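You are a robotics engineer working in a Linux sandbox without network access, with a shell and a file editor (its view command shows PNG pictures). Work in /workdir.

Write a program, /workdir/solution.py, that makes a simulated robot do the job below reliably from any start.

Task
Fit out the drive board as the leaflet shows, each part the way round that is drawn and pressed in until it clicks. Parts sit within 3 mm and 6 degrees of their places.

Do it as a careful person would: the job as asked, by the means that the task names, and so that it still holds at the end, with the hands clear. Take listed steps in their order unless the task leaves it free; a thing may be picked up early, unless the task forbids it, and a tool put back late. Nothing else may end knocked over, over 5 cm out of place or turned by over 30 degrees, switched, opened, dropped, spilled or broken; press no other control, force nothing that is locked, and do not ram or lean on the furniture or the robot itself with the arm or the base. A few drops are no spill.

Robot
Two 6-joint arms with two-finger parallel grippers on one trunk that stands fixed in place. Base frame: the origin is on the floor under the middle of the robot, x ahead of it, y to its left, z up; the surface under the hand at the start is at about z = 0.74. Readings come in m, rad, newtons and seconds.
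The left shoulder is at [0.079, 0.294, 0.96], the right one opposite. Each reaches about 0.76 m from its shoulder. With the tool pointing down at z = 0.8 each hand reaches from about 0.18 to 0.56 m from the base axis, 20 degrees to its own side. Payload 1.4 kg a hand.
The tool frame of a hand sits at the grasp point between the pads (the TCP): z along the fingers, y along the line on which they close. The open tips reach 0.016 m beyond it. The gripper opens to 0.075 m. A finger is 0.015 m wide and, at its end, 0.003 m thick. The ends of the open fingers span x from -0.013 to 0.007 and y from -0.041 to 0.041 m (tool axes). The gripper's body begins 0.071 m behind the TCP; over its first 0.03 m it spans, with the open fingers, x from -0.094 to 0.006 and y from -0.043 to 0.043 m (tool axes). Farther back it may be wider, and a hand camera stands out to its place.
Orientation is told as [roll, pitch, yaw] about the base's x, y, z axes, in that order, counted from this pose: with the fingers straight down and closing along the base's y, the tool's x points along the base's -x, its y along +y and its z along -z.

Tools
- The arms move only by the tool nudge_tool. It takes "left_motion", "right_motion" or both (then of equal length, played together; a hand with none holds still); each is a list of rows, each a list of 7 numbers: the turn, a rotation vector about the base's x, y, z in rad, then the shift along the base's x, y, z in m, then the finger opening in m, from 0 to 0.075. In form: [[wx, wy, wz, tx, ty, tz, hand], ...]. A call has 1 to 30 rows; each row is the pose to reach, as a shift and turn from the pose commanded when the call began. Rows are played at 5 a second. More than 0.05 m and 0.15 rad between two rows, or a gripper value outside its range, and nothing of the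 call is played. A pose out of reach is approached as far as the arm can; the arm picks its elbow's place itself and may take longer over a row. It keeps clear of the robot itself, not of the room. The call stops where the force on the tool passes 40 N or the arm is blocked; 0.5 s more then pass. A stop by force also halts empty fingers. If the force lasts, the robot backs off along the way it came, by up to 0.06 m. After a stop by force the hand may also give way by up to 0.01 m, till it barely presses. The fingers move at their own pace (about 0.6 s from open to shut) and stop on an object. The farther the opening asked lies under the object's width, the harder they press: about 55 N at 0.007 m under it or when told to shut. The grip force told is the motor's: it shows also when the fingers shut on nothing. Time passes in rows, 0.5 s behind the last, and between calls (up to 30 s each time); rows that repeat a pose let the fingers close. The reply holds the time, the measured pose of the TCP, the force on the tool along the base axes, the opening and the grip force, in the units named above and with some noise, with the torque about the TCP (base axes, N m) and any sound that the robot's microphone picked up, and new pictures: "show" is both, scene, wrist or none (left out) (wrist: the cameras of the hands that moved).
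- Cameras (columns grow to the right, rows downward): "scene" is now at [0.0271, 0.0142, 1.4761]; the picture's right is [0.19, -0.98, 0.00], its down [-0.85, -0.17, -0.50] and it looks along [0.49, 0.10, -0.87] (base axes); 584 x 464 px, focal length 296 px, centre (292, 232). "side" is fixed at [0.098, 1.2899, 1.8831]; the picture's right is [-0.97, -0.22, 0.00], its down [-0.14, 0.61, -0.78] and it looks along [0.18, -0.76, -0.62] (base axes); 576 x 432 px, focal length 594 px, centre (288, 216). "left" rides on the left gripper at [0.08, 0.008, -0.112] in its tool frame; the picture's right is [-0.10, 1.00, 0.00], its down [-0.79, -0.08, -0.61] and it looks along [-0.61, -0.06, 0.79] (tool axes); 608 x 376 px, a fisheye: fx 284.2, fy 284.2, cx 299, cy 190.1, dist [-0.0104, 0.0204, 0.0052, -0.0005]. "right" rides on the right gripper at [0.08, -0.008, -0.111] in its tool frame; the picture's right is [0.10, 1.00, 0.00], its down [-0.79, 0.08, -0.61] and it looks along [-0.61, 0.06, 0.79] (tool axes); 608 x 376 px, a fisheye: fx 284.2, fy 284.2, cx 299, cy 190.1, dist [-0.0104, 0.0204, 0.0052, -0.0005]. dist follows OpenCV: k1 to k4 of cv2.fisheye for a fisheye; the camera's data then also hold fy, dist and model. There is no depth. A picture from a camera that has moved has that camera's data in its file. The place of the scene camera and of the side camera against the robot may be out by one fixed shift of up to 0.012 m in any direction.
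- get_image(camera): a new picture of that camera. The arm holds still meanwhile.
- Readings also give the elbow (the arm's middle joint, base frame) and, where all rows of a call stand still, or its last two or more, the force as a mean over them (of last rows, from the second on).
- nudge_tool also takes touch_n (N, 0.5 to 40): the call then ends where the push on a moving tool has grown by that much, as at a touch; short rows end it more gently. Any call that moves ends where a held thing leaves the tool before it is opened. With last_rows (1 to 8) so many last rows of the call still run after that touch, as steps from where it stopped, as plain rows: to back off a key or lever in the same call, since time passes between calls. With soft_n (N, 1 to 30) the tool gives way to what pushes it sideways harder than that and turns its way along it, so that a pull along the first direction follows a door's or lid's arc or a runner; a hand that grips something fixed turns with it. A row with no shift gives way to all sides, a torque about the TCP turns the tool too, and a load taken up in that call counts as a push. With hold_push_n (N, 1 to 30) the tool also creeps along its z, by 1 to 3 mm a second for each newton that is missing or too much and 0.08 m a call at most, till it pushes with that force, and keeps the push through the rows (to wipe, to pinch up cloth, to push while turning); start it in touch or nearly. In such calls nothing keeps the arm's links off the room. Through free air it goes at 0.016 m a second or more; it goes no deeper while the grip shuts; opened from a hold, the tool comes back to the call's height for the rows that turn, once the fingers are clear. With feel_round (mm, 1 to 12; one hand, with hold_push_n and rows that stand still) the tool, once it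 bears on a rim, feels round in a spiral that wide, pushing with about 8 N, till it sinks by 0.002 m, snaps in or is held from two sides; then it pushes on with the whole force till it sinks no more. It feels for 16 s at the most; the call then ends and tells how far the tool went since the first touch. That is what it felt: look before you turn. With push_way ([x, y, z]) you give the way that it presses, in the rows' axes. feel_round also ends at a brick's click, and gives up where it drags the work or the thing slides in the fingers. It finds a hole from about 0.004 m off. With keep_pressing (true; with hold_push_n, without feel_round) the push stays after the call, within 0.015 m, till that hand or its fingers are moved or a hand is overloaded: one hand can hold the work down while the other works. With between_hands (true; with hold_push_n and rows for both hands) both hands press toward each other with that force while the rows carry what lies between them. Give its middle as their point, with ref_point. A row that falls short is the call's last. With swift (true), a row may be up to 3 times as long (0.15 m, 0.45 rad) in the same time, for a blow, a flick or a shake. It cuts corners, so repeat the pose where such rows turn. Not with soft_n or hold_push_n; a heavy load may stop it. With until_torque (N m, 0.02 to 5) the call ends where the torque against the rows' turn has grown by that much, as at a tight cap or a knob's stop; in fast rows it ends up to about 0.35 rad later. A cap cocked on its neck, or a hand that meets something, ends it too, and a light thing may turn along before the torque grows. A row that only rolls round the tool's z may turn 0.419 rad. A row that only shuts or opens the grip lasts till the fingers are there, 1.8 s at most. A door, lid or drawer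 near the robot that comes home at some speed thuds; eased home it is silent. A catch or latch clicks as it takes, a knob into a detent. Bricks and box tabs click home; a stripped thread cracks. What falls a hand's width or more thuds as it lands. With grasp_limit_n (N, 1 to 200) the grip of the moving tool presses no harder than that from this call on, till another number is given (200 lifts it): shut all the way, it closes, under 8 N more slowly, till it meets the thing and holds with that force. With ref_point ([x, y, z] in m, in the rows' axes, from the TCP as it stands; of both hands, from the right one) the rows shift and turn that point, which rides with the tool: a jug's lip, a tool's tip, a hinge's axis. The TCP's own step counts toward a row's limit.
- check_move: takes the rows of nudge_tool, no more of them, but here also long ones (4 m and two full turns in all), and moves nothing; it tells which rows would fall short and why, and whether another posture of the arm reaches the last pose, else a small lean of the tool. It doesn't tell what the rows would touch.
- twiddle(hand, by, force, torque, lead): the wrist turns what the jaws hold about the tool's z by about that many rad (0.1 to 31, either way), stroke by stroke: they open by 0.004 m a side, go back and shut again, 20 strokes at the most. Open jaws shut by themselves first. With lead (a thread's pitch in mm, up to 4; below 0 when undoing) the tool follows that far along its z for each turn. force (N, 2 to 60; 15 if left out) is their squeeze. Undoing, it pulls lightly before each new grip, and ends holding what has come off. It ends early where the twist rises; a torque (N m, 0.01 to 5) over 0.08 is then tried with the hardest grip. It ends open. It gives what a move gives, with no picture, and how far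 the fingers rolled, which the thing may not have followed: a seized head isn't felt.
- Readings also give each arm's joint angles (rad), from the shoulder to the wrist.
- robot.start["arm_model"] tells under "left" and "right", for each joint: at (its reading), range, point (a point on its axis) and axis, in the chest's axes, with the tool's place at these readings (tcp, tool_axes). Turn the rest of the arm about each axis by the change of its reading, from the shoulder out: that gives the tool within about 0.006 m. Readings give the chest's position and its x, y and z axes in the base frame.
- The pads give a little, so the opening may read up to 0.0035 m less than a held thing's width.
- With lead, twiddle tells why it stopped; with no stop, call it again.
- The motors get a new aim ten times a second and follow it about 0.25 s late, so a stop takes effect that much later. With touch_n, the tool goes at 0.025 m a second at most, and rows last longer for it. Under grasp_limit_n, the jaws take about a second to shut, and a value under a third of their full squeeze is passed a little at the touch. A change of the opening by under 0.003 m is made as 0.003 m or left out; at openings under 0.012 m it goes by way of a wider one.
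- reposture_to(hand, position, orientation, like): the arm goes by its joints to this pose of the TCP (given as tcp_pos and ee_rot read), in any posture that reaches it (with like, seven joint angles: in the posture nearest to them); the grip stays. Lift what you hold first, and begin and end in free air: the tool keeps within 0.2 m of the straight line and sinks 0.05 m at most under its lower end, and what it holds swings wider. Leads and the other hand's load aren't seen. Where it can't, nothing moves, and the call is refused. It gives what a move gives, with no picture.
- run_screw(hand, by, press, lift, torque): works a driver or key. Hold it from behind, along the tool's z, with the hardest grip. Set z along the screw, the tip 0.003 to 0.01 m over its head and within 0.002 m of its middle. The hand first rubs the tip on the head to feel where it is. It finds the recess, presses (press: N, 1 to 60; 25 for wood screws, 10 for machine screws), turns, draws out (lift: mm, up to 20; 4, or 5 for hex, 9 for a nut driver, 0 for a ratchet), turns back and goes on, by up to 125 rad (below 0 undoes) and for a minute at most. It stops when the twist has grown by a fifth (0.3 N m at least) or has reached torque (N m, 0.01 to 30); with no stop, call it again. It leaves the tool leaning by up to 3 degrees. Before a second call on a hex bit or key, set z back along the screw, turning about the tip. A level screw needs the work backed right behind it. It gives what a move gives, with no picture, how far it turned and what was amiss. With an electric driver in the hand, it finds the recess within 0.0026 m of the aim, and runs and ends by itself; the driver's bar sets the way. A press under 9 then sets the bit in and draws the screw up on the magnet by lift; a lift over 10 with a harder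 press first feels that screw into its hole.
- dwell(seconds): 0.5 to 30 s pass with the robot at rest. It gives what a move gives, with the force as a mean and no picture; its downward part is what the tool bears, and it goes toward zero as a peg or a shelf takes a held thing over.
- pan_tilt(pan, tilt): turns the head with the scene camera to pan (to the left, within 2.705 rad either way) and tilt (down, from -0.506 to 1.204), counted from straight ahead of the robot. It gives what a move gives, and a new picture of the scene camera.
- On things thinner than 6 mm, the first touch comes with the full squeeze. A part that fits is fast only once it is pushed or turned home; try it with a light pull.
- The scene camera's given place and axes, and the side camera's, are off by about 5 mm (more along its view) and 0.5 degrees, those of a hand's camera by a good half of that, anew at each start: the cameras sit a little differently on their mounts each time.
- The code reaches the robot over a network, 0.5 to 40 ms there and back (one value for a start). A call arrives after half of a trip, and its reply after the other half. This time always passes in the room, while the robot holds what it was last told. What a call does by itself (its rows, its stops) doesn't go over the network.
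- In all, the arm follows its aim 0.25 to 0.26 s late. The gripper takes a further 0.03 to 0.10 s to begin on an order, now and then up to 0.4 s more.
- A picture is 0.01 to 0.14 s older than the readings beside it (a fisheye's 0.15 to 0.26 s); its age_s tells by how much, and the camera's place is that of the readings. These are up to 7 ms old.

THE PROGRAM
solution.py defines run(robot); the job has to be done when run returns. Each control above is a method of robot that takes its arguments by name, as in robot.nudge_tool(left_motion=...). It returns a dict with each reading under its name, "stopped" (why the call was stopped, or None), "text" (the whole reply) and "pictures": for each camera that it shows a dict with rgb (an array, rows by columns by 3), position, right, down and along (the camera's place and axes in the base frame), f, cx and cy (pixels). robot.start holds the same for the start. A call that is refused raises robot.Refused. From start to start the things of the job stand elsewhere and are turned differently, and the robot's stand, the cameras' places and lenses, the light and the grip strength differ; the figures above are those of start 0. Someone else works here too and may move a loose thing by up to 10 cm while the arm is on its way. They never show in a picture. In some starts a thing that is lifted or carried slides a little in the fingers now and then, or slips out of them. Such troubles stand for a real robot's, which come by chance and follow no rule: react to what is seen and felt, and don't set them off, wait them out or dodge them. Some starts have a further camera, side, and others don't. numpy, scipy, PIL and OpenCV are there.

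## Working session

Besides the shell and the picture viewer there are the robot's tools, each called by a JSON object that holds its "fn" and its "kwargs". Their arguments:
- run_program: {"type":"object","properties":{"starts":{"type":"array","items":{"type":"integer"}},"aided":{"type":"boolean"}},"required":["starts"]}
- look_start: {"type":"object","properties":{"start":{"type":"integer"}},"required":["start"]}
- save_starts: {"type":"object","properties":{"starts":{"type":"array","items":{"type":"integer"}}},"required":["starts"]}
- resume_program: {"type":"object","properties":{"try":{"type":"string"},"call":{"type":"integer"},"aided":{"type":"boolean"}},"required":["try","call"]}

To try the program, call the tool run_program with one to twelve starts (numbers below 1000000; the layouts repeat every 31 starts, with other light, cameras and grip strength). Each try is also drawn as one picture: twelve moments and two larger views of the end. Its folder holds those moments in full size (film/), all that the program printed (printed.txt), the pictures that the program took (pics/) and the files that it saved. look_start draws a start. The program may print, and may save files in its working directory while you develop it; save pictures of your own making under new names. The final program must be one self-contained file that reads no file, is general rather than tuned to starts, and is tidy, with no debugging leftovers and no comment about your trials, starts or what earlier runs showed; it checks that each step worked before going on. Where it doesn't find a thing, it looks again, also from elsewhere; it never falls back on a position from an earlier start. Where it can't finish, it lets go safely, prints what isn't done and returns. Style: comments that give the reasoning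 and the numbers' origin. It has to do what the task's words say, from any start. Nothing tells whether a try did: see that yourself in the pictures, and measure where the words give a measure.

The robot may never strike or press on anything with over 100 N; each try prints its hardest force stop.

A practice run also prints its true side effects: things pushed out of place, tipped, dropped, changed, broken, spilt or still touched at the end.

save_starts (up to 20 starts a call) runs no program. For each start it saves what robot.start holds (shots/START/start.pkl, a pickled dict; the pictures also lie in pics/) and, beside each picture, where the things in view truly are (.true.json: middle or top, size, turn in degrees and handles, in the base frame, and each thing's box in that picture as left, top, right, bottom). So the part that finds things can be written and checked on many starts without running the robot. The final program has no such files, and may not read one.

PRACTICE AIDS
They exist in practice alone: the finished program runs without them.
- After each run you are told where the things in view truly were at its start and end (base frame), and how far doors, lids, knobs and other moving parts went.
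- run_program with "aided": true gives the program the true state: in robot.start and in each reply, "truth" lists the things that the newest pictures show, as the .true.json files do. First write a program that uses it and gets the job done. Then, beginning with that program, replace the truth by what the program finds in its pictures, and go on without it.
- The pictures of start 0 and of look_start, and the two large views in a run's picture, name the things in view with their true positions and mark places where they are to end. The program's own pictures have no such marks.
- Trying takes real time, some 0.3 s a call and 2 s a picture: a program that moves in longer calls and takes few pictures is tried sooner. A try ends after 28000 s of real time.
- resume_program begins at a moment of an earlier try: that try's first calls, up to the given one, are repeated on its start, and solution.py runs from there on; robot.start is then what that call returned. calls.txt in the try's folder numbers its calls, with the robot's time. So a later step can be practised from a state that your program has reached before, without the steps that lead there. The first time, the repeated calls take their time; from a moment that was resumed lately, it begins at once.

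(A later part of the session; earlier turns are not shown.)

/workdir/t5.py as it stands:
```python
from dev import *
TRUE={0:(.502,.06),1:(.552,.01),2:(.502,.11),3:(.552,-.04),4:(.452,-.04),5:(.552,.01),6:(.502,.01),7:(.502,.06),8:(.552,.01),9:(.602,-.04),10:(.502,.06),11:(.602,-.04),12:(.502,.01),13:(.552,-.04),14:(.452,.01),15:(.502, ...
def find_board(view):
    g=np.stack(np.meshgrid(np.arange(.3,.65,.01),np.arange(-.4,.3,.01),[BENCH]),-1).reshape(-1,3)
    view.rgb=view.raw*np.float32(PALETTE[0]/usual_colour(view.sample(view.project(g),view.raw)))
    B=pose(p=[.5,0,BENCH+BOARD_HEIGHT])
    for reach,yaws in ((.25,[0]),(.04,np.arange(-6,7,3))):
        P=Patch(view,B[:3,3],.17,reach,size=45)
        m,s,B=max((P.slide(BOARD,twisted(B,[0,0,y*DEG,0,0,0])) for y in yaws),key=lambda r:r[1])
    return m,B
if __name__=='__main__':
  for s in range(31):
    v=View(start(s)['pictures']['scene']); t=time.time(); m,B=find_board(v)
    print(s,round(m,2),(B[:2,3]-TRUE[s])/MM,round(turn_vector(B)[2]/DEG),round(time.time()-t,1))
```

```bash
cd /workdir; cat src/e_arm.py; cat src/h_travel.py
```

```text
# ---------------------------------------------------------------- the arms
# Lengths and joint ranges are those of robot.start["arm_model"]. Joints are counted here as: swing of the arm's
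# plane, shoulder, elbow, wrist pitch, wrist yaw and roll.

SIDES = dict(left=1, right=-1)
DOWN = np.diag([-1.0, 1.0, -1.0])
UPPER_ARM, FOREARM, FOREARM_BEND = 0.264, np.hypot(0.245, 0.06), np.arctan2(0.06, 0.245)
LINKS = np.array([(0, 0, 0), (0.02, 0, 0), (0, 0, UPPER_ARM), (0.245, 0, 0.06), (0, 0, -0.074), (0, 0, 0)])
AXES = np.array([EZ, EY, EY, EY, EX, EZ])
ZEROS = np.array([0, 0, np.pi / 2, np.pi / 2, 0, 0])
WRIST_TO_TOOL = pose(DOWN, (-0.044, 0, -0.1663))
LOWEST = np.array([-2.58, -1.535, FOREARM_BEND, -1.535, -1.535, -2.059])
HIGHEST = np.array([2.58, 2.059, 3.054, 1.535, 1.535, 2.059])
# Rough masses (kg) and their places in each link. They only give the pattern of the sag, whose size is fitted.
MASSES = np.array([0, 1.24, 0.85, 0.46, 0.35, 0.6])
MASS_PLACES = np.array([(0, 0, 0), (0, 0, 0.13), (0.12, 0, 0.055), (0.02, 0, -0.05), (0, 0, -0.03), (0, 0, -0.085)])
# Torque per angle (N m / rad) by which a joint is held off its aim, from the readings while pressing on the board.
JOINT_STIFFNESS = np.array([370, 370, 370, 12, 12, 12])
WIDEST = 0.075


def shoulder(side):
    return np.array([0.06, 0.3 * side, 0.96])


def aimed(heading, lean):
    """The tool's axes with the fingers leaning from straight down toward the heading, camera underneath."""
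    return turn(EZ * heading) @ turn(-EY * lean) @ DOWN


def attitudes(headings, leans, rolls=(0,)):
    """The same for all pairings of some angles (degrees), and rolled about the fingers."""
    return np.array([aimed(h * DEG, a * DEG) @ turn(EZ * r * DEG) for h, a, r in itertools.product(headings, leans, rolls)])


def outward(side, point):
    """The turn that points the base's x from a shoulder toward a point."""
    x, y, _ = point - shoulder(side)
    return turn(EZ * np.arctan2(y, x))


def link_frames(side, q):
    frames = [pose(p=shoulder(side))]
    for link, axis, angle in zip(LINKS, AXES, q - ZEROS):
        frames.append(frames[-1] @ pose(turn(axis * angle), link))
    return np.array(frames[1:] + [frames[-1] @ WRIST_TO_TOOL])


def joints_for(side, T):
    """Joint angles for a tool pose or a stack of them. Beyond its reach the elbow comes out straight."""
    wrist = T @ inverse(WRIST_TO_TOOL)
    x, y, z = np.moveaxis(wrist[..., :3, 3] - shoulder(side), -1, 0)
    swing = np.arctan2(y, x)
    c, s = np.cos(swing)[..., None], np.sin(swing)[..., None]
    out, across = c * wrist[..., 0, :] + s * wrist[..., 1, :], c * wrist[..., 1, :] - s * wrist[..., 0, :]
    pitch = np.arctan2(out[..., 2], wrist[..., 2, 2])
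    r, z = np.hypot(x, y) - 0.02 + 0.074 * np.sin(pitch), z + 0.074 * np.cos(pitch)
    bend = np.arccos(np.clip((r * r + z * z - UPPER_ARM ** 2 - FOREARM ** 2) / (2 * UPPER_ARM * FOREARM), -1, 1))
    lift = np.arctan2(r, z) - np.arctan2(FOREARM * np.sin(bend), UPPER_ARM + FOREARM * np.cos(bend))
    elbow = bend + FOREARM_BEND
    return np.stack([swing, lift, elbow, pitch + np.pi - lift - elbow,
                     np.arcsin(np.clip(-across[..., 2], -1, 1)), np.arctan2(across[..., 0], across[..., 1])], -1)


def slack(q):
    """How far (rad) a posture is from the nearest joint stop. The elbow counts from 0.3 rad short of straight."""
    return np.minimum(q - LOWEST - [0, 0, 0.3, 0, 0, 0], HIGHEST - q).min(-1)


class Errors:
    """How one arm's true tool pose differs from its readings, learnt from its camera's views of the board.

    Each joint has an offset, a sag under its load, play that the load takes up, and a scale error. The arm's foot may
    be shifted, and the tool a little shifted and turned on the wrist.
    """

    USUAL = np.r_[np.zeros(6), 0, 0.0005, 0.0005, 0.0045, 0.0125, 0, np.zeros(21)]
    SPREAD = np.r_[0.02, 0.02, 0.02, 0.04, 0.04, 0.04, 1e-6, 0.001, 0.001, 0.004, 0.006, 0.006, np.full(6, 0.003),
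                   np.full(6, 0.003), 0.008, 0.008, 0.003, np.full(3, 0.005), np.full(3, 0.0007)]
    # What the model leaves unexplained, from one posture to the next.
    SCATTER = np.diag(np.r_[np.full(3, 0.15 * DEG), np.full(3, 0.5 * MM)] ** 2)

    def __init__(self, side):
        self.side, self.values, self.sights = side, self.USUAL.copy(), []
        self.covariance = np.diag(self.SPREAD ** 2)

    def posture(self, reading):
        """The joint angles of a reading, and what each of a joint's four errors is multiplied with there."""
        q = joints_for(self.side, reading)
        frames = link_frames(self.side, q)[:6]
        places = np.array([carry(F, p) for F, p in zip(frames, MASS_PLACES)])
        loads = np.array([np.cross(-9.81 * MASSES[j:] @ (places[j:] - F[:3, 3]), EZ) @ F[:3, :3] @ AXES[j]
                          for j, F in enumerate(frames)])
        return q, np.array([np.ones(6), loads, np.tanh(loads / 0.1), q - [0, 0.7, 1.6, 0.3, 0, 0]])

    def predict(self, q, factors):
        """The true tool pose, and its twist for a change of each value."""
        frames = link_frames(self.side, q + (self.values[:24].reshape(4, 6) * factors).sum(0))
        T = frames[6] @ pose(turn(self.values[27:30]), self.values[30:])
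        axes = np.einsum("jab,jb->ja", frames[:6, :3, :3], AXES)
        by_joint = np.c_[axes, np.cross(axes, T[:3, 3] - frames[:6, :3, 3])].T
        slopes = np.hstack([by_joint * f for f in factors] + [np.eye(6)[:, 3:], np.kron(np.eye(2), T[:3, :3])])
        return shifted(T, self.values[24:27]), slopes

    def true(self, reading):
        return self.predict(*self.posture(reading))[0]

    def doubt(self, reading):
        slopes = self.predict(*self.posture(reading))[1]
        return slopes @ self.covariance @ slopes.T + self.SCATTER

    def joints_for(self, tools):
        """Roughly what the joints read at a true pose, or at a stack of them."""
        return joints_for(self.side, pose(p=-self.values[24:27]) @ tools) - self.values[:6]

    def reading_for(self, T):
        reading = link_frames(self.side, self.joints_for(T))[6]
        for _ in range(3):
            reading = twisted(reading, twist_between(self.true(reading), T))
        return reading

    def learn(self, reading, T, covariance):
        """Take in one more measured tool pose and fit the values again; sights that don't agree count less."""
        self.sights.append((*self.posture(reading), T, np.linalg.inv(covariance + self.SCATTER)))
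        for attempt in range(3):
            normal, pull = np.diag(self.SPREAD ** -2.0), (self.USUAL - self.values) / self.SPREAD ** 2
            for q, factors, seen, weight in self.sights:
                predicted, slopes = self.predict(q, factors)
                miss = twist_between(predicted, seen)
                weight = weight / (1 + (attempt > 0) * miss @ weight @ miss / 25)
                normal, pull = normal + slopes.T @ weight @ slopes, pull + slopes.T @ weight @ miss
            self.covariance = np.linalg.inv(normal)
            self.values = self.values + self.covariance @ pull


class Trouble(Exception):
    """A step didn't go as planned; the caller looks again and tries anew."""


def between(A, B, step=0.04):
    """Poses from A to B in steps that a row may take."""
    twist = twist_between(A, B)
    count = int(max(np.linalg.norm(twist[3:]) / step, np.linalg.norm(twist[:3]) / (3 * step))) + 1
    return [twisted(A, twist * (k + 1) / count) for k in range(count)]


class Arm:
    """One arm. Poses that come in and go out are true ones; readings stay inside."""

    def __init__(self, robot, name):
        self.robot, self.name, self.side = robot, name, SIDES[name]
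        self.errors, self.other = Errors(self.side), None
        self.jaws, self.gain, self.clicked, self.hindered = WIDEST, None, False, False
        self.local = np.zeros(6)  # what the newest picture adds to the learnt errors; good near this posture only
        # The thing in the jaws, the tool's pose in that thing's frame, the width held, and the planned hold's number.
        self.load = self.hold = self.width = self.meant = None
        self.take(robot.start)
        self.aim = self.reading  # the reading that the present command would lead to in free air
        self.mount = inverse(self.reading) @ View(robot.start["pictures"][name]).told

    def take(self, reply):
        self.reply = reply
        R = Rotation.from_euler("xyz", reply[self.name + "_ee_rot"]).as_matrix() @ DOWN
        self.reading = pose(R, reply[self.name + "_tcp_pos"])
        self.opening = reply[self.name + "_width"]

    @property
    def T(self):
        return twisted(self.errors.true(self.reading), self.local)

    @property
    def load_pose(self):
        return self.T @ inverse(self.hold)

    @property
    def has_lost_load(self):
        return self.load is not None and self.opening < self.width - 4 * MM

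    def check_load(self):
        if self.has_lost_load:
            raise Trouble(f"the {self.load.kind.name} has slipped out of the {self.name} hand")

    def reading_for(self, T):
        return self.errors.reading_for(twisted(T, -self.local))

    def ease(self, tools):
        """The slack of the posture for each of some true poses. The joints' stops are at their readings."""
        return slack(self.errors.joints_for(tools))

    def play(self, aims, jaws=None, **options):
        self.jaws = self.jaws if jaws is None else float(np.clip(jaws, 0, WIDEST))
        rows = [[*map(float, twist_between(self.aim, T)), self.jaws] for T in aims]
        reply = self.robot.nudge_tool(**{self.name + "_motion": rows}, **options)
        self.take(reply)
        self.other.take(reply)
        self.clicked |= "snap" in str(reply.get("heard"))
        # A row that the arm can't reach ends the call, and only the reply's text tells so.
        short = re.search(r"out of reach.*?row (\d+)", reply["text"])
        self.hindered |= bool(short)
        self.aim = self.reading if reply["stopped"] else [self.aim, *aims][int(short[1]) - 1 if short else -1]

    def wait(self, rows=1, jaws=None, **options):
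        self.play([self.aim] * rows, jaws, **options)

    def follow(self, readings, jaws=None):
        """Go through poses in free air. Counting the rows from the last reading takes out the arm's droop."""
        while len(readings):
            self.aim = self.reading
            readings = between(self.aim, readings[0], 0.045) + readings[1:]
            angles = np.array([gap(self.aim, T)[1] for T in readings[:30]])
            count = (np.cumsum(angles > 1.6) == 0).sum()
            self.play(readings[:count], jaws)
            self.check_load()
            distance, angle = gap(self.reading, readings[count - 1])
            if self.reply["stopped"] or distance > 0.025 or angle > 0.12:
                raise Trouble(f"the {self.name} arm fell short of its way")
            readings = readings[count:]

    def go(self, T, step=0.04, within=0.01, jaws=None):
        """A straight move in free air. Corrections go 0.7 of the way only, as joints that break loose overshoot."""
        target = self.reading_for(T)
        self.follow(between(self.reading, target, step), jaws)
        for _ in range(3):
            distance, angle = gap(self.reading, target)
            if distance > within or angle > 12 * within:
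                self.follow([twisted(self.reading, 0.7 * twist_between(self.reading, target))])

    def back_off(self, way, step=0.015):
        """A straight move out of a contact, where the arm may lag behind its command."""
        self.play(between(self.aim, shifted(self.reading, way), step))

    def bearing(self, reading, point, force):
        """The aim at which the arm, held at that reading, pushes straight down through a point of the tool's frame.

        The wrist is thirty times softer than the big joints, so an aim straight below would wind it up and tilt the
        part. Each joint is instead aimed ahead by its share of the load.
        """
        q = joints_for(self.side, reading)
        frames = link_frames(self.side, q)[:6]
        levers = np.cross(np.einsum("jab,jb->ja", frames[:, :3, :3], AXES), carry(reading, point) - frames[:, :3, 3])
        return link_frames(self.side, q - force * levers[:, 2] / JOINT_STIFFNESS)[6]

    def press(self, home, point, forces):
        """Push toward a pose, harder step by step, till something clicks; then ease off."""
        home, force = self.reading_for(home), 0
        for most in forces:
            here = shifted(home, EZ * (self.reading[2, 3] - 2 * MM - home[2, 3]))
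            ramp = [self.bearing(here, point, f) for f in np.arange(most, force - 1, -3)[::-1]]
            self.play(between(self.aim, ramp[0], 0.01) + ramp[1:] + ramp[-1:] * 2)
            force = most
            if self.clicked or self.hindered or self.reply["stopped"]:
                break
        rest = home if self.clicked else shifted(home, EZ * max(self.reading[2, 3] + 3 * MM - home[2, 3], 0))
        self.play(between(self.aim, rest, 0.015))

    def picture(self):
        """A view from the hand's camera. One row of rest first, as the picture is 0.26 s older than the readings."""
        self.wait(show="wrist")
        self.check_load()
        view = View(self.reply["pictures"][self.name], gain=self.gain)
        view.reading, view.opening = self.reading, self.opening
        self.place(view)
        return view

    def place(self, view):
        view.T = twisted(self.errors.true(view.reading), self.local) @ self.mount
        view.hand = seen_hand(inverse(self.mount), view.opening)

    def fit_mount(self, views):
        """The camera sits a few millimetres off its given place. Its own open fingers show where."""
        for view in views:
            view.T, view.hand = self.mount, []
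        fingers = both_fingers(views[0].opening)
        self.mount = inverse(fit_edges(views, fingers, np.eye(4), stiffness(0.05, 3), (), (12, 6, 3)).T) @ self.mount


# ---------------------------------------------------------------- getting about


def raised(arm, T, height):
    """The pose lifted to at least that height, and drawn toward the shoulder as far as the reach demands."""
    if T[2, 3] >= height:
        return T
    T = shifted(T, EZ * (height - T[2, 3]))
    for _ in range(15):
        if arm.ease(T) > 0:
            return T
        T = shifted(T, 0.01 * unit((shoulder(arm.side) - T[:3, 3]) * [1, 1, 0]))
    return None


def swing_between(side, A, B, bulge):
    """Readings from A to B in steps that a row may take. All joints turn evenly, with a bulge added on the way."""
    a, b = joints_for(side, A), joints_for(side, B)
    share = np.linspace(0, 1, 80)[:, None]
    joints = a + share * (b - a) + np.sin(np.pi * share) * bulge
    if slack(joints).min() < min(slack(a), slack(b), 0.1) - 0.01:
        return None
    way, last = [], A
    for T, ahead in itertools.pairwise(link_frames(side, q)[6] for q in joints[1:]):
        distance, angle = gap(last, ahead)
        if distance > 0.04 or angle > 0.13:
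            way.append(last := T)
    return way + [B]


def is_free(relief, arm, T, hand):
    balls = arm_points(arm.side, joints_for(arm.side, T))
    return relief.room(carry(T, hand), 14) > 0.012 and relief.room(balls[balls[:, 0] > 0.2], 45) > 0.045


def apartness(arm, T, hand, other):
    """How much farther (m) than it should the arm at a pose stays from the other arm at a pose of its own."""
    balls = [arm_points(a.side, joints_for(a.side, P)) for a, P in ((arm, T), (arm.other, other))]
    return min(cdist(*balls).min() - 0.12, cdist(carry(T, hand), balls[1]).min() - 0.065,
               hand_clearance(carry(inverse(other) @ T, hand), arm.other.opening) - 0.015)


def travel(arm, T, relief, jaws=None):
    """Up, across and down to a pose, at the least height that clears everything. The jaws move once the hand is up.

    If the direct ways are barred, as by the other arm, ever wider detours are tried.
    """
    hand = [*hand_points(arm.opening), *hand_points(arm.opening if jaws is None else jaws)]
    if arm.load:
        hand.append(carry(inverse(arm.hold), surface_points(arm.load.kind.shape.solids, 10)))
    hand, here, other, ends = np.vstack(hand), arm.T, arm.other.T, []
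    # Where the hands are close at the start or at the goal, it is enough that they come no closer.
    least = min(0, *(apartness(arm, P, hand, other) - 0.003 for P in (here, T)))

    def is_clear(P):
        return is_free(relief, arm, P, hand) and apartness(arm, P, hand, other) > least

    for height in BENCH + np.array([0.05, 0.08, 0.11, 0.14, 0.18, 0.23, 0.3]):
        A, B = raised(arm, here, height), raised(arm, T, height)
        if A is not None and B is not None and is_clear(A) and is_clear(B):
            if all(apartness(arm, P, hand, other) > least - 0.005 for P in between(here, A) + between(B, T)):
                ends.append((A, B))
    bulges = np.random.default_rng(0).normal(size=(120, 6)) * np.linspace(0.15, 0.6, 120)[:, None]
    for (A, B), bulge in [(pair, 0) for pair in ends] + list(zip(itertools.cycle(ends), bulges)):
        start, end = arm.reading if A is here else arm.reading_for(A), arm.errors.reading_for(B)
        across = swing_between(arm.side, start, end, bulge)
        if across and all(map(is_clear, map(arm.errors.true, across[-2::-1]))):
            arm.local = np.zeros(6)
            up = [] if A is here else between(arm.reading, start)
            down = [] if B is T else between(end, arm.reading_for(T), 0.03)
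            if jaws is not None:
                arm.follow(up)
                up = []
            arm.follow(up + across + down, jaws)
            return
    raise Trouble(f"there is no free way for the {arm.name} arm")


def parking(side):
    return pose(aimed(0.6 * side, 0), (0.27, 0.46 * side, 1.0))


LOOKING = attitudes(range(-135, 136, 15), range(-20, 71, 10), (0, 45, -45, 90, -90))
# Places in the camera's frame that lie in the upper half of its picture, clear of the fingers, and a cost for each.
SIGHTS, SIGHT_COSTS = (np.array(column) for column in zip(*[
    (distance * unit(np.array([right, -up, 1])), cost) for distance in (0.18, 0.22, 0.26, 0.3, 0.35)
    for right, up, cost in ((0, 0.21, 0), (0, 0.42, 0.3), (0.4, 0.25, 0.5), (-0.4, 0.25, 0.5))]))


def from_side(heading, slope, distance):
    """A wish for a camera that looks toward a heading, at a slope from straight down (degrees), from that far."""
    eye = -distance * aimed(heading * DEG, slope * DEG)[:, 2]
    return lambda offsets: np.linalg.norm(offsets - eye, axis=1) / 0.05


def viewpoint(arm, points, wish, relief, scene, rivals):
    """The best tool pose for seeing some points past a scene, clear of the other arm at each of its rival poses.

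    The wish gives the cost of camera places, counted from the points' middle. The hand stays higher than the
    tallest loose thing, the card in its stand, in case that has been moved.
    """
    middle, hand = points.mean(0), np.vstack(hand_points(WIDEST))
    tools = poses(LOOKING[:, None], middle - carry(arm.mount, SIGHTS) @ LOOKING.transpose(0, 2, 1))
    eyes, ease = (tools @ arm.mount)[:, :3, 3], arm.ease(tools)
    cost = wish(eyes - middle) + np.tile(SIGHT_COSTS, len(LOOKING)) + np.abs(tools[:, 2, 1]) + np.exp(-np.abs(ease) / 0.2)
    order = np.flatnonzero(ease > 0.12)
    rough = carry_all(tools[order], hand[::9])
    free = (relief.room(rough, 18) > 0.02) & (rough[..., 2].min(1) > BENCH + 0.08)
    for other in rivals:
        free[free] = hand_clearance(carry(inverse(other), rough[free]), arm.other.opening) > 0.055
    best, least = None, np.inf
    for k in sorted(order[free], key=cost.__getitem__)[:400]:
        if cost[k] >= least:
            break
        to = points - eyes[k]
        total = cost[k] + 5 * (cast(scene, eyes[k], unit(to))[0] < np.linalg.norm(to, axis=1)).mean()
        if total < least and is_free(relief, arm, shifted(tools[k], -0.01 * EZ), hand):
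            if all(apartness(arm, tools[k], hand, other) > 0.035 for other in rivals):
                best, least = tools[k], total
    if best is None:
        raise Trouble(f"the {arm.name} hand finds no place to look from")
    return best
```

```bash
cd /workdir; cat src/g_bench.py; cat t40.py; cat t43.py
```

```text
# ---------------------------------------------------------------- what is where

# The robot's own mounting slab and the feet of its arms, in the base frame.
ROBOT = Shape([box((-70, 175), 930, (740, 880), "grey", edges=False)]
              + [box((0, 125), about(y, 120), (880, 1050), "grey", edges=False) for y in (-300, 300)])
# The work area about the board, in its frame. Beside it stand the tools of other jobs, up to 0.1 m tall.
AREA = np.array([(-0.26, -0.44), (0.25, 0.4)])
NEIGHBOURS = Shape([box((-140, 400), ys, (-28, 72), "grey", edges=False) for ys in ((-800, -455), (425, 800))])
MAT = Shape([box((-240, 150), (-440, 280), (-29, -28), "mat", edges=False)])
NEXT_TABLE = Shape([box((-255, 400), (303, 800), (-29, -28), "white", edges=False)])
LEAFLET_SLOPE = np.tan(60 * DEG)
# What there is to find, the big things first, since they explain much of the pictures.
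WANTED = {TRAY: 1, HOLDER: 1, STAND: 1, CARD: 1, RED: 3, PURPLE: 3, BLUE: 1, GREEN: 1, YELLOW: 1, JUMPER: 1, RELAY: 2}
# Agreement with the pictures from which a thing is still there, is believed when new, and is sought no further.
PRESENT, CONVINCING, CERTAIN = 0.13, 0.3, 0.62
ANY_WAY = Rotation.random(700, random_state=1).as_matrix()  # no way of lying is much over 20 degrees from one of these


class Thing:
    def __init__(self, kind, T):
        self.kind, self.T, self.seat = kind, T, None
        self.sure = True  # False once a picture has shown that it isn't here any more
        self.facing = 0  # the evidence so far that it is this way round

    @property
    def middle(self):
        return carry(self.T, self.kind.middle)

    def check_way_round(self, views, others):
        """A driver's outline is the same both ways round, so its stripe is weighed by itself."""
        if self.kind in (RED, PURPLE):
            patches = [Patch(view, self.middle, self.kind.radius, MM, others, size=40) for view in views]
            self.facing += sum(patch.preference(self.kind.shape, self.T, self.T @ HALF_TURN) for patch in patches)
            if self.facing < 0:
                self.T, self.facing = self.T @ HALF_TURN, -self.facing


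def settled(kind, T):
    """The nearest pose in which a part lies still on the bench."""
    rest = max(kind.rests, key=lambda pair: pair[0][2, :3] @ T[2, :3])[0]
    R = Rotation.align_vectors([EZ], [T[:3, :3] @ rest[2, :3]])[0].as_matrix() @ T[:3, :3]
    return pose(R, np.r_[(carry(T, kind.middle) - R @ kind.middle)[:2], BENCH + rest[2, 3]])


def bench_grid(xs, ys):
    return np.stack(np.broadcast_arrays(xs[:, None], ys[None], BENCH), -1)


class Bench:
    """The robot's knowledge of the work place. All poses are in one frame, which is tied to the board once found."""

    def __init__(self):
        self.board, self.things, self.ground = None, [], Relief([(ROBOT, np.eye(4))])
        self.views = []  # the pictures that were taken since a thing was last moved

    def loose(self):
        return [t for t in self.things if t.kind.grips and not t.seat]

    def lacks(self, kind):
        return WANTED[kind] - sum(t.kind is kind for t in self.things)

    def is_filled(self, seat):
        return any(t.seat is seat for t in self.things)

    def take(self, thing):
        self.things.remove(thing)
        self.views = []

    def scene(self, *without):
        return [(BOARD, self.board), (NEXT_TABLE, self.board)] + [(t.kind.shape, t.T) for t in self.things if t not in without]

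    def relief(self, *without, seated=()):
        if self.board is None:
            return self.ground
        return Relief(self.scene(*without) + [(seat.kind.shape, self.board @ seat.T) for seat in seated], self.ground.heights)

    def find_board(self, view):
        """The board's place to about 0.02 m, from the head's camera. Most of the bench ahead is mat."""
        ahead = bench_grid(np.arange(0.3, 0.65, 0.01), np.arange(-0.4, 0.3, 0.01)).reshape(-1, 3)
        view.rgb = view.raw * np.float32(PALETTE[MAT_FACE] / usual_colour(view.sample(view.project(ahead), view.raw)))
        T = pose(p=(0.5, 0, BENCH + BOARD_HEIGHT))
        for reach, turns in ((0.25, [0]), (0.04, range(-9, 10, 3))):
            patch = Patch(view, T[:3, 3], 0.17, reach, size=45)
            mean, _, T = max((patch.slide(BOARD, twisted(T, np.r_[EZ * a * DEG, 0, 0, 0])) for a in turns),
                             key=lambda match: match[1])
        self.board = T
        return mean

    def find_leaflets(self, view):
        """The leaflets are big white sheets on ramps behind the board. The head's camera shows where their feet are."""
        step = 4 * MM
        xs, ys = self.board[0, 3] + np.arange(0.13, 0.45, step), self.board[1, 3] + np.arange(-0.6, 0.268, step)
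        lightness, redness, _ = np.moveaxis(tone(view.sample(view.project(bench_grid(xs, ys)))) - LOOK_TONES[MAT_FACE, 0], -1, 0)
        _, labels, stats, _ = cv2.connectedComponentsWithStats(np.uint8((redness > 0.08) & (lightness > -0.1)))
        sheets = (labels > 0) & (stats[labels, cv2.CC_STAT_AREA] * step ** 2 > 0.008)
        feet = median_filter(np.where(sheets.any(0), xs[sheets.argmax(0)], xs[-1]), 23, mode="nearest") - 6 * MM
        x, y = (corner + np.arange(size) * MM for corner, size in zip(Relief.CORNER, Relief.SIZE))
        ramps = np.clip((x[:, None] - np.interp(y, ys, feet, right=xs[-1])) * LEAFLET_SLOPE, 0, 0.3)
        self.ground = Relief([(ROBOT, np.eye(4)), (NEIGHBOURS, self.board)], np.float32(BENCH + ramps))

    def balance(self, view):
        """Scale the picture's colours so that the mat, and the board where it fills the view, look as usual."""
        height, width = view.raw.shape[:2]
        uv = np.stack(np.meshgrid(np.arange(5, width, 9), np.arange(5, height, 9)), -1).reshape(-1, 2)
        uv = uv[view.shows(uv, 25)]
        faces = faces_of(cast(view.with_hand(self.scene() + [(MAT, self.board)]), view.T[:3, 3], view.rays(uv)))
        colours = view.raw[uv[:, 1], uv[:, 0]]
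        on_mat, on_board = faces == MAT_FACE, faces == PCB_FACE
        if on_mat.sum() > 40:
            gain = PALETTE[MAT_FACE] / usual_colour(colours[on_mat])
        elif on_board.sum() > 40:
            gain = view.gain * PALETTE[PCB_FACE, 1] / np.median(colours[on_board, 1] * view.gain[1])
        else:
            gain = view.gain
        if view.reliable_gain:
            # From picture to picture only the exposure changes, and by less than a third.
            gain = view.gain * np.clip(np.mean(gain / view.gain), 0.75, 1.33)
        view.rgb = view.raw * np.float32(gain)
        return gain

    def aim_at_board(self, view):
        """Turn a camera whose direction is some degrees off till the board is where the picture shows it."""
        for reach in (0.07, 0.015):
            patch = Patch(view, self.board[:3, 3], 0.17, reach, size=50)
            sight = unit(self.board[:3, 3] - view.T[:3, 3])
            rolls = [turn(sight * a * reach / 0.07 * DEG) for a in range(-8, 9, 2)]
            found = [(patch.best(BOARD, pose(R @ self.board[:3, :3], self.board[:3, 3])), R) for R in rolls]
            (_, _, pixel), roll = max(found, key=lambda pair: pair[0][1])
            view.T = pose(roll.T @ turn(np.cross(view.rays(pixel)[0], sight)) @ view.T[:3, :3], view.T[:3, 3])

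    def locate_camera(self, arm, view, others=(), reaches=(4, 2)):
        """Fit the board in a hand's picture. That gives the camera's true pose, which the arm learns from."""
        tool = view.T @ inverse(arm.mount)
        lever = np.eye(6)
        lever[3:, :3] = np.cross(self.board[:3, 3] - tool[:3, 3], np.eye(3))
        doubt = 4 * lever @ arm.errors.doubt(view.reading) @ lever.T
        loose = [(t.kind.shape, t.T) for t in self.things] + list(others)
        fit = fit_edges([view], BOARD, self.board, np.linalg.inv(doubt), loose, reaches)
        if fit.share > 0.2 and fit.share * fit.count > 40:
            view.T = self.board @ inverse(fit.T) @ view.T
            covariance = np.linalg.inv(lever.T @ fit.information @ lever + stiffness(30, 100))
            arm.errors.learn(view.reading, view.T @ inverse(arm.mount), covariance)
            arm.local = twist_between(arm.errors.true(view.reading), view.T @ inverse(arm.mount))
            return fit
        return None

    def spots(self, view, kind):
        """Points on the bench or the board where a picture shows a kind's colour unexplained, with their strength."""
        height, width = view.raw.shape[:2]
        uv = np.stack(np.meshgrid(np.arange(0, width, 2), np.arange(0, height, 2)), -1)
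        rays, tones = view.rays(uv), tone(view.rgb[::2, ::2])
        hits = cast(view.with_hand(self.scene()), view.T[:3, 3], rays)
        depth = np.minimum(hits[0], (BENCH - view.T[2, 3]) / np.minimum(rays[:, 2], -1e-3))
        points = view.T[:3, 3] + rays * (depth + 0.008 / np.minimum(rays[:, 2], -0.3))[:, None]
        on_board = carry(inverse(self.board), points)[:, :2]
        usable = ((on_board > AREA[0]) & (on_board < AREA[1])).all(1) & (hits[1] < len(self.scene()))
        usable = view.shows(uv) & (usable & (self.ground.room(points[:, None], 1) > 0)).reshape(uv.shape[:2])
        face = 2 * MATERIALS.index(kind.colour)
        own = np.maximum(likeness(tones, face), likeness(tones, face + 1))
        other = ordinariness(tones, faces_of(hits).reshape(uv.shape[:2]))
        blur = 0.007 * view.f[0] / 2 / max(1.2 * (view.T[2, 3] - BENCH), 0.15)
        strength = cv2.GaussianBlur(np.float32(usable * own / (own + 3 * other + 0.2)), (0, 0), blur)
        peaks = (strength == cv2.dilate(strength, np.ones((7, 7)))) & (strength > 0.08) & usable
        return [(strength.flat[k], points[k]) for k in np.flatnonzero(peaks)]

    def best_views(self, kind, point):
        """Up to three near pictures in which little hides a point."""
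        radius, worth = 0.6 * min(kind.radius, 0.04), []
        ring = point + radius * np.array([(0, 0, 0.3), (1, 0, 0), (-1, 0, 0), (0, 1, 0), (0, -1, 0)])
        for view in self.views:
            to = ring - view.T[:3, 3]
            depth = cast(view.with_hand(self.scene()), view.T[:3, 3], unit(to))[0]
            seen = view.shows(view.project(ring), 5) & (depth > np.linalg.norm(to, axis=1) - radius)
            worth.append(seen.mean() ** 3 / np.linalg.norm(to[0]))
        return [self.views[k] for k in np.argsort(worth)[::-1][:3] if worth[k] > 0.3 * max(worth)]

    def slots(self, kind):
        """Poses in which a part may stand upright in something."""
        if kind is CARD:
            in_stand = [t.T @ way @ IN_STAND for t in self.things if t.kind is STAND for way in (np.eye(4), HALF_TURN)]
            return in_stand + [self.board @ SEATS[0].T]
        return [self.board @ seat.T for seat in SEATS if seat.kind is kind]

    def is_slotted(self, kind, T):
        return T[2, 2] > 0.97 and any(gap(T, slot)[0] < 0.014 for slot in self.slots(kind))

    def best_fit(self, kind, views, guesses, prior):
        """Fit each guess and choose the best. Outside a slot, a pose that cuts into something counts less."""
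        others, relief, found = self.scene(), self.relief(), []
        core = kind.middle + 0.88 * (outline_of(kind) - kind.middle)
        for T in guesses:
            T = fit_part(views, kind, T, prior, others, (6, 3)).T
            sunk = 0 if self.is_slotted(kind, T) else max(-relief.room(carry(T, core), 0) - MM, 0)
            found.append((agreement(views, kind, T, others) - min(sunk / 0.015, 0.4), T))
        return max(found, key=lambda pair: pair[0])

    def examine(self, kind, point, views):
        """How well the pictures agree with a thing lying near a point, or standing in a slot there, and its pose."""
        guesses = [T for T in self.slots(kind) if np.linalg.norm((T[:3, 3] - point)[:2]) < kind.radius]
        for view in views[:2]:
            found = []
            for rest, _ in kind.distinct_rests:
                middle = carry(rest, kind.middle)
                patch = Patch(view, np.r_[point[:2], BENCH + middle[2]], kind.radius, max(0.02, 0.9 * kind.radius), self.scene())
                # Steps of heading that move the thing's ends by about 6 mm.
                for heading in np.linspace(0, 2 * np.pi, 4 * int(kind.radius / 0.004), endpoint=False):
                    T = pose(turn(EZ * heading), np.r_[point[:2], BENCH]) @ shifted(rest, -middle * [1, 1, 0])
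                    found.append(patch.slide(kind.shape, T)[1:])
            guesses += [T for _, T in sorted(found, key=lambda guess: -guess[0])[:4]]
        return self.best_fit(kind, views, guesses, stiffness((0.5, 0.5, 8), (4, 4, 0.7)))

    def examine_freely(self, kind, point, views, lying):
        """The same for a part that leans on something or has fallen on the board. Two pictures give its height."""
        patches = [Patch(view, point, kind.radius, 0.02, self.scene(), size=14) for view in views[:2]]
        guesses = []
        for R in ANY_WAY:
            T = pose(R, point - R @ kind.middle)
            normal, pull, total = 0.02 * np.eye(3), 0.02 * point, 0
            for patch in patches:
                _, score, pixel = patch.best(kind.shape, T)
                ray = patch.view.rays(pixel)[0]
                across = np.eye(3) - np.outer(ray, ray)
                normal, pull, total = normal + across, pull + across @ patch.view.T[:3, 3], total + score
            T = shifted(T, np.linalg.solve(normal, pull) - point)
            guesses.append((total, shifted(T, EZ * max(BENCH - carry(T, kind.shape.corners)[:, 2].min(), 0))))
        guesses = [T for _, T in sorted(guesses, key=lambda guess: -guess[0])[:10]] + [lying, shifted(lying, 3 * MM * EZ)]
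        prior = stiffness(8, 3)
        return self.best_fit(kind, views, [fit_part(views, kind, T, prior, self.scene(), (6,)).T for T in guesses], prior)

    def search(self, kind, hints):
        """The poses at which the pictures show things of a kind that are not known yet, the clearest first."""
        count, found, tried = self.lacks(kind), [], []
        known = [t.middle for t in self.things if t.kind.colour == kind.colour]
        spots = sorted((spot for view in self.views for spot in self.spots(view, kind)), key=lambda spot: -spot[0])

        def is_new(point, others, apart=0.8 * kind.radius):
            return all(np.linalg.norm((point - other)[:2]) > apart for other in others)

        def distinct():
            found.sort(key=lambda match: -match[0])
            middles = [carry(match[1], kind.middle) for match in found]
            return [match for k, match in enumerate(found) if is_new(middles[k], known + middles[:k])]

        for point in hints + [point for _, point in spots]:
            certain = [carry(T, kind.middle) for score, T, *_ in distinct() if score > CERTAIN]
            if len(tried) < count + 4 and is_new(point, known + certain) and is_new(point, tried, 0.018):
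                tried.append(point)
                if views := self.best_views(kind, point + 0.005 * EZ):
                    found.append((*self.examine(kind, point, views), point, views))
        relief = self.relief()
        for score, T, point, views in sorted(found, key=lambda match: -match[0])[:count + 2] if kind.grips else ():
            settling = [match for match in distinct() if match[0] > (CONVINCING if self.is_slotted(kind, match[1]) else CERTAIN)]
            wanted = sum(match[0] > score or self.is_slotted(kind, match[1]) for match in settling) < count
            if wanted and relief.room(carry(T, outline_of(kind)) * [1, 1, 0] + EZ * (BENCH + MM), 3) < 0:
                # More freedom lets a wrong pose fit better too, so a part is only taken to lean if that is clearly better.
                score, T = self.examine_freely(kind, carry(T, kind.middle) if score > CONVINCING else point, views, T)
                found.append((score - 0.06, T, point, views))
        return [(score, T, views) for score, T, _, views in distinct()]

    def review(self):
        """Find again what has moved, and find what is lacking."""
        doubted = [t for t in self.things if not t.sure]
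        if any(t.kind is CARD and not t.seat and t.T[2, 2] > 0.95 for t in doubted):
            doubted += [t for t in self.things if t.kind is STAND]
        self.things = [t for t in self.things if t not in doubted]
        for kind in filter(self.lacks, WANTED):
            before = [t for t in doubted if t.kind is kind]
            hints = [t.middle for t in before] + [t.middle for t in self.things if (kind, t.kind) == (CARD, STAND)]
            for score, T, views in self.search(kind, hints)[:self.lacks(kind)]:
                if score > CONVINCING:
                    thing = Thing(kind, T)
                    thing.seat = next((t.seat for t in before if np.linalg.norm(t.middle - thing.middle) < 3 * MM), None)
                    thing.check_way_round(views, self.scene())
                    self.things.append(thing)


@functools.cache
def outline_of(kind):
    return surface_points(kind.shape.solids, 5)


def fit_part(views, kind, T, prior, others, reaches):
    """fit_edges with the prior taken about the part's middle and not about its origin."""
    lever = np.eye(6)
    lever[3:, :3] = np.cross(T[:3, :3] @ kind.middle, np.eye(3))
    return fit_edges(views, kind.shape, T, lever.T @ prior @ lever, others, reaches)


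def agreement(views, kind, T, others):
    """How well a pose explains the pictures, by its colours and by its edges."""
    colours, edges = [], []
    for view in views:
        colours.append(Patch(view, carry(T, kind.middle), kind.radius, MM, others).best(kind.shape, T)[0])
        found = Edges(view, kind.shape, T, others, 2)
        edges.append(found.match(T, 1.0)[1][~found.crease])
    return 0.2 * np.mean(colours) + np.hstack(edges).sum() / max(len(np.hstack(edges)), 20)


# Slips of a part in the jaws, in the tool's frame: turns about the pads' middle, and shifts, mostly out of the jaws.
SLIPS = np.array([shifted(turned(np.eye(4), EY * a * DEG, 8 * MM * EZ), np.array([x, 0, z]) * MM)
                  for a in range(-30, 31, 10) for x in (-5, 0, 5) for z in (-4, 0, 4, 8)])


from t24 import *
for layout in map(int,sys.argv[1:]):
    rb,job,b=setup(layout); costs=[]
    def take(thing,pick,aside):
        if aside or pick.cost>7.5: print(f"  {layout} take {thing.kind.name} {pick.arm.name} {'aside' if aside else ''} {pick.cost:.1f} {desc(thing.T@pick.hold)}")
        if aside:
            plan=job.plan(thing); stages,onward,_=plan.staging; thing.T=stages[onward.argmin()]
        else:
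            thing.seat=job.plan(thing).seat; thing.T=b.board@thing.seat.T; costs.append(round(pick.cost))
    def slide(thing,k):
        job.strokes+=1; q=joints_for(k.arm.side,tips_at(k.axes[None],k.way))
        print(f"  {layout} slide {thing.kind.name} at {np.round(thing.middle[:2]*1000)} {k.arm.name} F{k.force} c{k.cost:.1f} {desc(pose(k.axes,k.way[0]))[:14]} by {np.round(k.shift[:2]*1000)} elbow {q[:,2].min()-FOREARM_BEND:.2f} after {len(costs)}"); thing.T=shifted(thing.T,k.shift)
    job.take,job.slide=take,slide; job.survey=job.complete_survey=lambda:True; t0=time.time()
    job.work(); print(layout,len(costs),costs,round(time.time()-t0),flush=True)
from t24 import *
for layout in range(31):
    rb,job,b=setup(layout); c=next(t for t in b.things if t.kind is CARD); p=job.plan(c); k=p.pick(c.T,False)
    here=np.array([pose_costs(a,p.relief,c.T@p.holds.T,p.holds.width) for a in job.arms])
    print(layout,np.round((c.T[:2,3]-b.board[:2,3])*1000),round(turn_vector(c.T)[2]/DEG),f"{k.cost:.1f}",k.arm.name,(here<np.inf).sum(1),(p.seated<np.inf).sum(1),f"direct {(here+p.seated).min():.1f} passed {(here+p.passed).min():.1f}", [ (t['yaw'],t['tilt']) for t in truth(layout) if t['name'].endswith('card')])
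```

```bash
cd /workdir; cat t24.py; cat t35.py; cat fake.py | head -150
```

```text
from fake import *
def setup(layout):
    rb=FakeRobot(layout); job=Job(rb); b=job.bench; b.board=rb.B; b.things=[Thing(t.kind,t.T) for t in rb.things]
    b.ground=Relief([(ROBOT,np.eye(4)),(NEIGHBOURS,b.board),(rb.leaf,b.board)])
    for e in rb.err.values(): e.values=Errors.USUAL.copy()
    return rb,job,b
def put(rb,arm,T):
    rb.read[arm.name]=rb.cmd[arm.name]=arm.errors.reading_for(T); arm.take(rb.reply()); arm.aim=arm.reading
def desc(t): return f"lean {np.arccos(np.clip(-t[2,2],-1,1))/DEG:.0f} az {np.arctan2(t[1,2],t[0,2])/DEG:.0f} close {np.round(t[:3,1],1)} at {np.round(t[:3,3]*1000)}"
if __name__=='__main__':
  import __main__
  for layout in map(int,sys.argv[1:]):
    rb,job,b=setup(layout); rng=np.random.default_rng(0); rb.nudge_tool=lambda **k: rb.reply()
    for seat in SEATS:
        thing=next(t for t in b.loose() if t.kind is seat.kind); b.take(thing); plan=job.plan(thing); H=plan.holds
        ks=np.argwhere(plan.seated<plan.seated.min()+1.2); txt=''
        for k,n in ks[rng.permutation(len(ks))[:4]]:
            arm=job.arms[k]; arm.load,arm.hold,arm.width,arm.meant=thing,H.T[n],H.width[n],n; rb.w[arm.name]=arm.width; rb.w[arm.other.name]=.075
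            _,goal=plan.seat_pose(arm); mouth=shifted(goal,EZ*seat.depth)
            put(rb,arm,shifted(mouth,.025*EZ)@arm.hold); put(rb,arm.other,parking(arm.other.side))
            res=[]; ov,ot=viewpoint,travel
            def vp(*a):
                res.append('novp'); r=ov(*a); res[-1]=r; return r
            g=Job.post_watcher.__globals__; g['viewpoint']=vp; Arm.follow=lambda *a,**k:None
            r=job.post_watcher(arm,mouth); g['viewpoint']=ov
            if r:
                eye=((res[0]@arm.other.mount)-mouth)[:3,3]; own=((mouth@arm.hold@arm.mount)-mouth)[:3,3]
                txt+=f" ok d{np.linalg.norm(eye)*1000:.0f} a{np.arccos(unit(eye)@unit(own))/DEG:.0f} e{np.arcsin(unit(eye)[2])/DEG:.0f} |"
            else: txt+=f" {'NOVP' if isinstance(res[0],str) else 'NOWAY'} {arm.name} {desc(arm.T)} |"
            arm.load=None
        print(seat.name,txt,flush=True)
        thing.T,thing.seat=b.board@seat.T,seat; b.things.append(thing)
from fake import *
def draw(s,size=2):
    rb=FakeRobot(s); B=rb.B; x0,x1,y0,y1=.35,.88,-.32,.32
    im=np.full((int((x1-x0)*1000),int((y1-y0)*1000),3),230,np.uint8)
    px=lambda p:np.int32(np.c_[(y1-p[:,1])*1000,(x1-p[:,0])*1000])
    for sh,T in [(BOARD,B)]+[(t.kind.shape,t.T) for t in rb.things]:
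        for so in sorted(sh.solids,key=lambda so:carry(T,so.points)[:,2].max()):
            cv2.fillConvexPoly(im,cv2.convexHull(px(carry(T,so.points))),tuple(int(c) for c in COLOURS[MATERIALS[so.material]][1][::-1]))
    for sd in(1,-1):
        for r,c in((675,(0,150,0)),(735,(0,0,200))): cv2.circle(im,tuple(map(int,px(shoulder(sd)[None])[0])),r,c,1)
    cv2.putText(im,str(s),(5,25),0,.9,(0,0,0),2); return im
if __name__=='__main__': cv2.imwrite('v/a.png',mont([draw(int(s)) for s in sys.argv[1:]],3))
"""A crude kinematic stand-in for the robot, to shake out program errors."""
from dev import *
from t5 import TRUE
class Refused(Exception): pass
def inside(shape,T,pts,tol):
    p=carry(inverse(T),pts); out=np.zeros(len(p),bool)
    for s in shape.solids: out|=(p@s.planes[:,:3].T+s.planes[:,3]).max(1)<-tol
    return out
class FakeRobot:
    Refused=Refused
    def __init__(s,layout,seed=0,move=0,slip=0,drop=0):
        s.rng=np.random.default_rng(seed); s.start=start(layout); s.B=pose(p=(*TRUE[layout],.768)); s.time=0; s.move,s.slip,s.drop=move,slip,drop
        s.err={h:Errors(SIDES[h]) for h in SIDES}
        for e in s.err.values(): e.values=e.values+e.SPREAD*s.rng.normal(size=len(e.SPREAD))*.6
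        s.read={h:tool(s.start,h) for h in SIDES}; s.cmd=dict(s.read); s.w={h:.075 for h in SIDES}; s.held={h:None for h in SIDES}
        s.mount={h:inverse(s.read[h])@View(s.start['pictures'][h]).told for h in SIDES}
        s.things=[]; fuses=[BLUE,GREEN,YELLOW]
        for t in truth(layout):
            n=t['name'].split()[-1]; c=np.array(t['centre'] if 'centre' in t else t['top'])
            k={'card':CARD,'relay':RELAY,'jumper':JUMPER,'tray':TRAY,'holder':HOLDER,'stand':STAND}.get(n) or (n=='fuse' and fuses.pop()) or (n=='driver' and (RED if t['size'][1]>.037 else PURPLE))
            if not k: continue
            rest=pose(p=EZ*.008) if k is CARD else max(k.rests,key=lambda r:r[0][2,2])[0] if k in(RED,PURPLE,TRAY,HOLDER,STAND) else max(k.rests,key=lambda r:abs(r[0][2,1]))[0]
            yaw=t['yaw']+90 if rest[2,2]>.9 else t['yaw']+180-np.arctan2(rest[1,2],rest[0,2])/DEG
            s.things.append(Thing(k,pose(turn(EZ*yaw*DEG),(*c[:2],BENCH))@shifted(rest,-carry(rest,k.middle)*[1,1,0]))); s.things[-1].tilt=t['tilt']
        for k,n in WANTED.items():
            if sum(t.kind is k for t in s.things)<n: print('fake lacks',k.name)
        s.leaf=Shape([Solid([(x+190,y,z) for y in ys for x,z in((0,-28),(3,-28),(130,197),(133,197))],'white') for ys in((-130,200),(-520,-220))])
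    def T(s,h): return s.err[h].true(s.read[h])
    def render(s,p,T):
        v=View(p,T); H,W=v.raw.shape[:2]; uv=np.stack(np.meshgrid(np.arange(W),np.arange(H)),-1).reshape(-1,2)
        sc=[(NEXT_TABLE,s.B),(BOARD,s.B),(s.leaf,s.B),(Shape([box((-300,900),2000,(-40,-28.5),'mat',False)]),s.B)]+[(t.kind.shape,t.T) for t in s.things]+[x for h in SIDES for x in seen_hand(s.T(h),s.w[h])]
        hits=cast(sc,T[:3,3],v.rays(uv)); im=np.where(hits[3][:,None]>=0,painted(hits[3],hits[4])[:,0],90)*v.shows(uv,-1)[:,None]
        im=cv2.GaussianBlur(im.reshape(H,W,3),(0,0),.7)*[.9,.85,.8]+s.rng.normal(0,1.5,(H,W,3))
        return np.uint8(im.clip(0,255))
    def reply(s,show=(),**k):
        d=dict(time_s=s.time,stopped=None,text='',pictures={}); d.update(k)
        for h in SIDES:
            d[h+'_tcp_pos']=s.read[h][:3,3].tolist(); d[h+'_ee_rot']=Rotation.from_matrix(s.read[h][:3,:3]@DOWN).as_euler('xyz').tolist(); d[h+'_width']=s.w[h]; d[h+'_wrist_force']=[0,0,0]; d[h+'_grip_force']=55*bool(s.held[h])
        for h in show:
            C=s.read[h]@s.mount[h]; p=dict(s.start['pictures'][h],position=C[:3,3],right=C[:3,0],down=C[:3,1],along=C[:3,2])
            p['rgb']=s.render(p,s.T(h)@s.mount[h]); d['pictures'][h]=p
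        return d
    def pan_tilt(s,pan,tilt):
        p=dict(s.start['pictures']['scene']); C=pose(turn(EZ*pan)@turn(EY*tilt)@np.array([[0,0,1],[-1,0,0],[0,-1,0.]]),(.03,0,1.476))
        p.update(position=C[:3,3],right=C[:3,0],down=C[:3,1],along=C[:3,2]); p['rgb']=s.render(p,shifted(C,[.004,-.005,.003])); d=s.reply(); d['pictures']['scene']=p; return d
    def settle(s,t,rest=None):
        rest=max(t.kind.rests,key=lambda r:r[0][2,:3]@t.T[2,:3])[0] if rest is None else rest
        R=turn(np.cross(t.T[:3,:3]@rest[2,:3],EZ))@t.T[:3,:3]; yaw=R@rest[:3,:3].T; m=t.middle
        z=BENCH+BOARD_HEIGHT*(np.abs(m[:2]-s.B[:2,3])<(.092,.125)).all()
        t.T=pose(turn(EZ*np.arctan2(yaw[1,0],yaw[0,0])),(*m[:2],z))@shifted(rest,-carry(rest,t.kind.middle)*[1,1,0])
    def jaws(s,h,w):
        o='left' if h=='right' else 'right'
        if s.held[h]:
            t=s.held[h][0]
            if w>s.w[h]+.001:
                s.held[h]=None; s.w[h]=w
                if not t.seat and not s.held[o]:
                    if carry(t.T,t.kind.shape.corners)[:,2].min()>BENCH+.004: print('FAKE: let go from',carry(t.T,t.kind.shape.corners)[:,2].min())
                    s.settle(t)
            return
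        if w<s.w[h]:
            T=s.T(h); g=np.array([(x,0,z) for x in(-.006,0,.006) for z in(0,.005,.01,.015)])
            for t in s.things:
                if np.linalg.norm(t.middle-T[:3,3])>.08: continue
                e=[]
                for sg in(1,-1):
                    e.append(min(cast([(t.kind.shape,t.T)],carry(T,p+EY*sg*s.w[h]/2),-sg*T[None,:3,1])[0][0] for p in g))
                if sum(e)<s.w[h]:
                    if not t.seat and not(s.held[o] and s.held[o][0] is t): t.T=shifted(t.T,T[:3,1]*(e[0]-e[1])/2)
                    s.w[h]=s.w[h]-sum(e)-.001; s.held[h]=[t,inverse(T)@t.T]; return
        s.w[h]=w
    def nudge_tool(s,left_motion=None,right_motion=None,show=None,**k):
        h='left' if left_motion else 'right'; rows=np.array(left_motion or right_motion); c0=s.cmd[h]; last=c0; heard=None; stopped=None
        if not 1<=len(rows)<=30 or rows[:,6].min()<0 or rows[:,6].max()>.075: raise Refused('rows')
        for r in rows:
            T=twisted(c0,r[:6]); d,a=gap(last,T); last=T
            if d>.05 or a>.15: raise Refused(f'step {d} {a}')
        for r in rows:
            T=twisted(c0,r[:6]); s.time+=.2; q=joints_for(SIDES[h],T)
            if np.minimum(q-LOWEST-[0,0,.02,0,0,0],HIGHEST-q).min()<0: print('FAKE: out of reach',q); break
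            before=s.T(h); s.cmd[h]=s.read[h]=T; s.jaws(h,r[6]); H=s.held[h]; moved=gap(before,s.T(h))[0]
            if H:
                t=H[0]
                if t.seat: s.read[h]=s.err[h].reading_for(t.T@inverse(H[1])); continue
                if moved>.02 and s.rng.random()<s.slip: H[1]=pose(turn(EY*s.rng.normal()*.1),(s.rng.normal()*.002,0,.003))@H[1]; print('FAKE: slip')
                t.T=s.T(h)@H[1]
                if moved>.02 and s.rng.random()<s.drop:
                    s.held[h]=None; s.w[h]=0; s.settle(t,t.kind.rests[s.rng.integers(len(t.kind.rests))][0]); stopped='held thing left the tool'; print('FAKE: drop',t.middle); break
                for seat in SEATS:
                    G=s.B@seat.T; off=t.T[:3,3]-G[:3,3]
                    if seat.kind is t.kind and np.abs(off[:2]).max()<.012 and off[2]<seat.depth and len(H)==2:
                        G=min((G@pose(turn(EZ*a)) for a in(0,np.pi)[:1+t.kind.either_way]),key=lambda G:gap(G,t.T)[1])
                        ok=np.abs(off[:2]).max()<.0018 and gap(G,t.T)[1]<.07
                        if not ok: print('FAKE: missed',off*1000,gap(G,t.T)[1]/DEG)
                        H.append((seat,ok,G if ok else shifted(t.T,-EZ*off[2])))
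                if len(H)==3:
                    seat,ok,G=H[2]; z=t.T[2,3]-G[2,3]
                    if z>seat.depth+.0005: H.pop()
                    else:
                        if ok and z<-.007: t.seat=seat; heard='snap'
                        t.T=shifted(G,EZ*(0 if t.seat else max(z,.005) if ok else seat.depth)); s.read[h]=s.err[h].reading_for(t.T@inverse(H[1]))
            tips,rest=hand_points(round(s.w[h],4)); P=carry(s.T(h),np.vstack([tips,rest]))
            if P[:,2].min()<BENCH-.001: print('FAKE: bench hit',P[:,2].min())
            if inside(BOARD,s.B,P,.001).any() or inside(s.leaf,s.B,P,0).any(): print('FAKE: board/leaflet hit',s.time)
            for t in s.things:
                if (not H or t is not H[0]) and np.linalg.norm(t.middle-s.T(h)[:3,3])<.2 and inside(t.kind.shape,t.T,P,.001).any():
                    way=(s.T(h)-before)[:3,3]
                    if s.w[h]<.003 and not t.seat and (way[2]<-.5*moved or getattr(s,'drag',None) is t):
                        s.drag=t; t.T=twisted(t.T,np.r_[0,0,s.rng.normal()*.02,way*[1,1,0]*.9])
                    elif s.w[h]<.003 and not t.seat and abs(way[2])<.5*moved:
                        for _ in range(60):
                            if inside(t.kind.shape,t.T,P,0).any(): t.T=twisted(t.T,np.r_[0,0,s.rng.normal()*.02,unit(way*[1,1,0])*.001])
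                    else: print('FAKE: hit',t.kind.name,round(s.time,1))
                if not H and not t.seat and t.kind.grips and t.kind is not CARD and .08<np.linalg.norm(t.middle-s.T(h)[:3,3])<.12 and not any(x and x[0] is t for x in s.held.values()) and s.rng.random()<s.move:
                    R=Relief([(BOARD,s.B),(s.leaf,s.B)]+[(u.kind.shape,u.T) for u in s.things if u is not t])
                    for _ in range(20):
                        N=twisted(t.T,np.r_[0,0,s.rng.uniform(-1,1),s.rng.uniform(-.07,.07,2),0]); m=carry(N,t.kind.middle)
                        if R.room(m[None],40)>0 and m[0]>s.B[0,3]-.23: t.T=N; print('FAKE: moved',t.kind.name); break
        s.time+=.5
        if stopped: s.cmd[h]=s.read[h]
        return s.reply([h] if show=='wrist' else (),heard=heard,stopped=stopped)
if __name__=='__main__':
    G={}; exec(compile(open('/tmp/fakesol.py').read(),'solution.py','exec'),G)
    kw=dict(a.split('=') for a in sys.argv[2:]); rb=FakeRobot(int(sys.argv[1]),**{k:eval(v) for k,v in kw.items()}); os.chdir('/tmp'); t0=time.time()
    G['run'](rb); print('FAKE seated',sum(t.seat is not None for t in rb.things),'time',rb.time,time.time()-t0)
```

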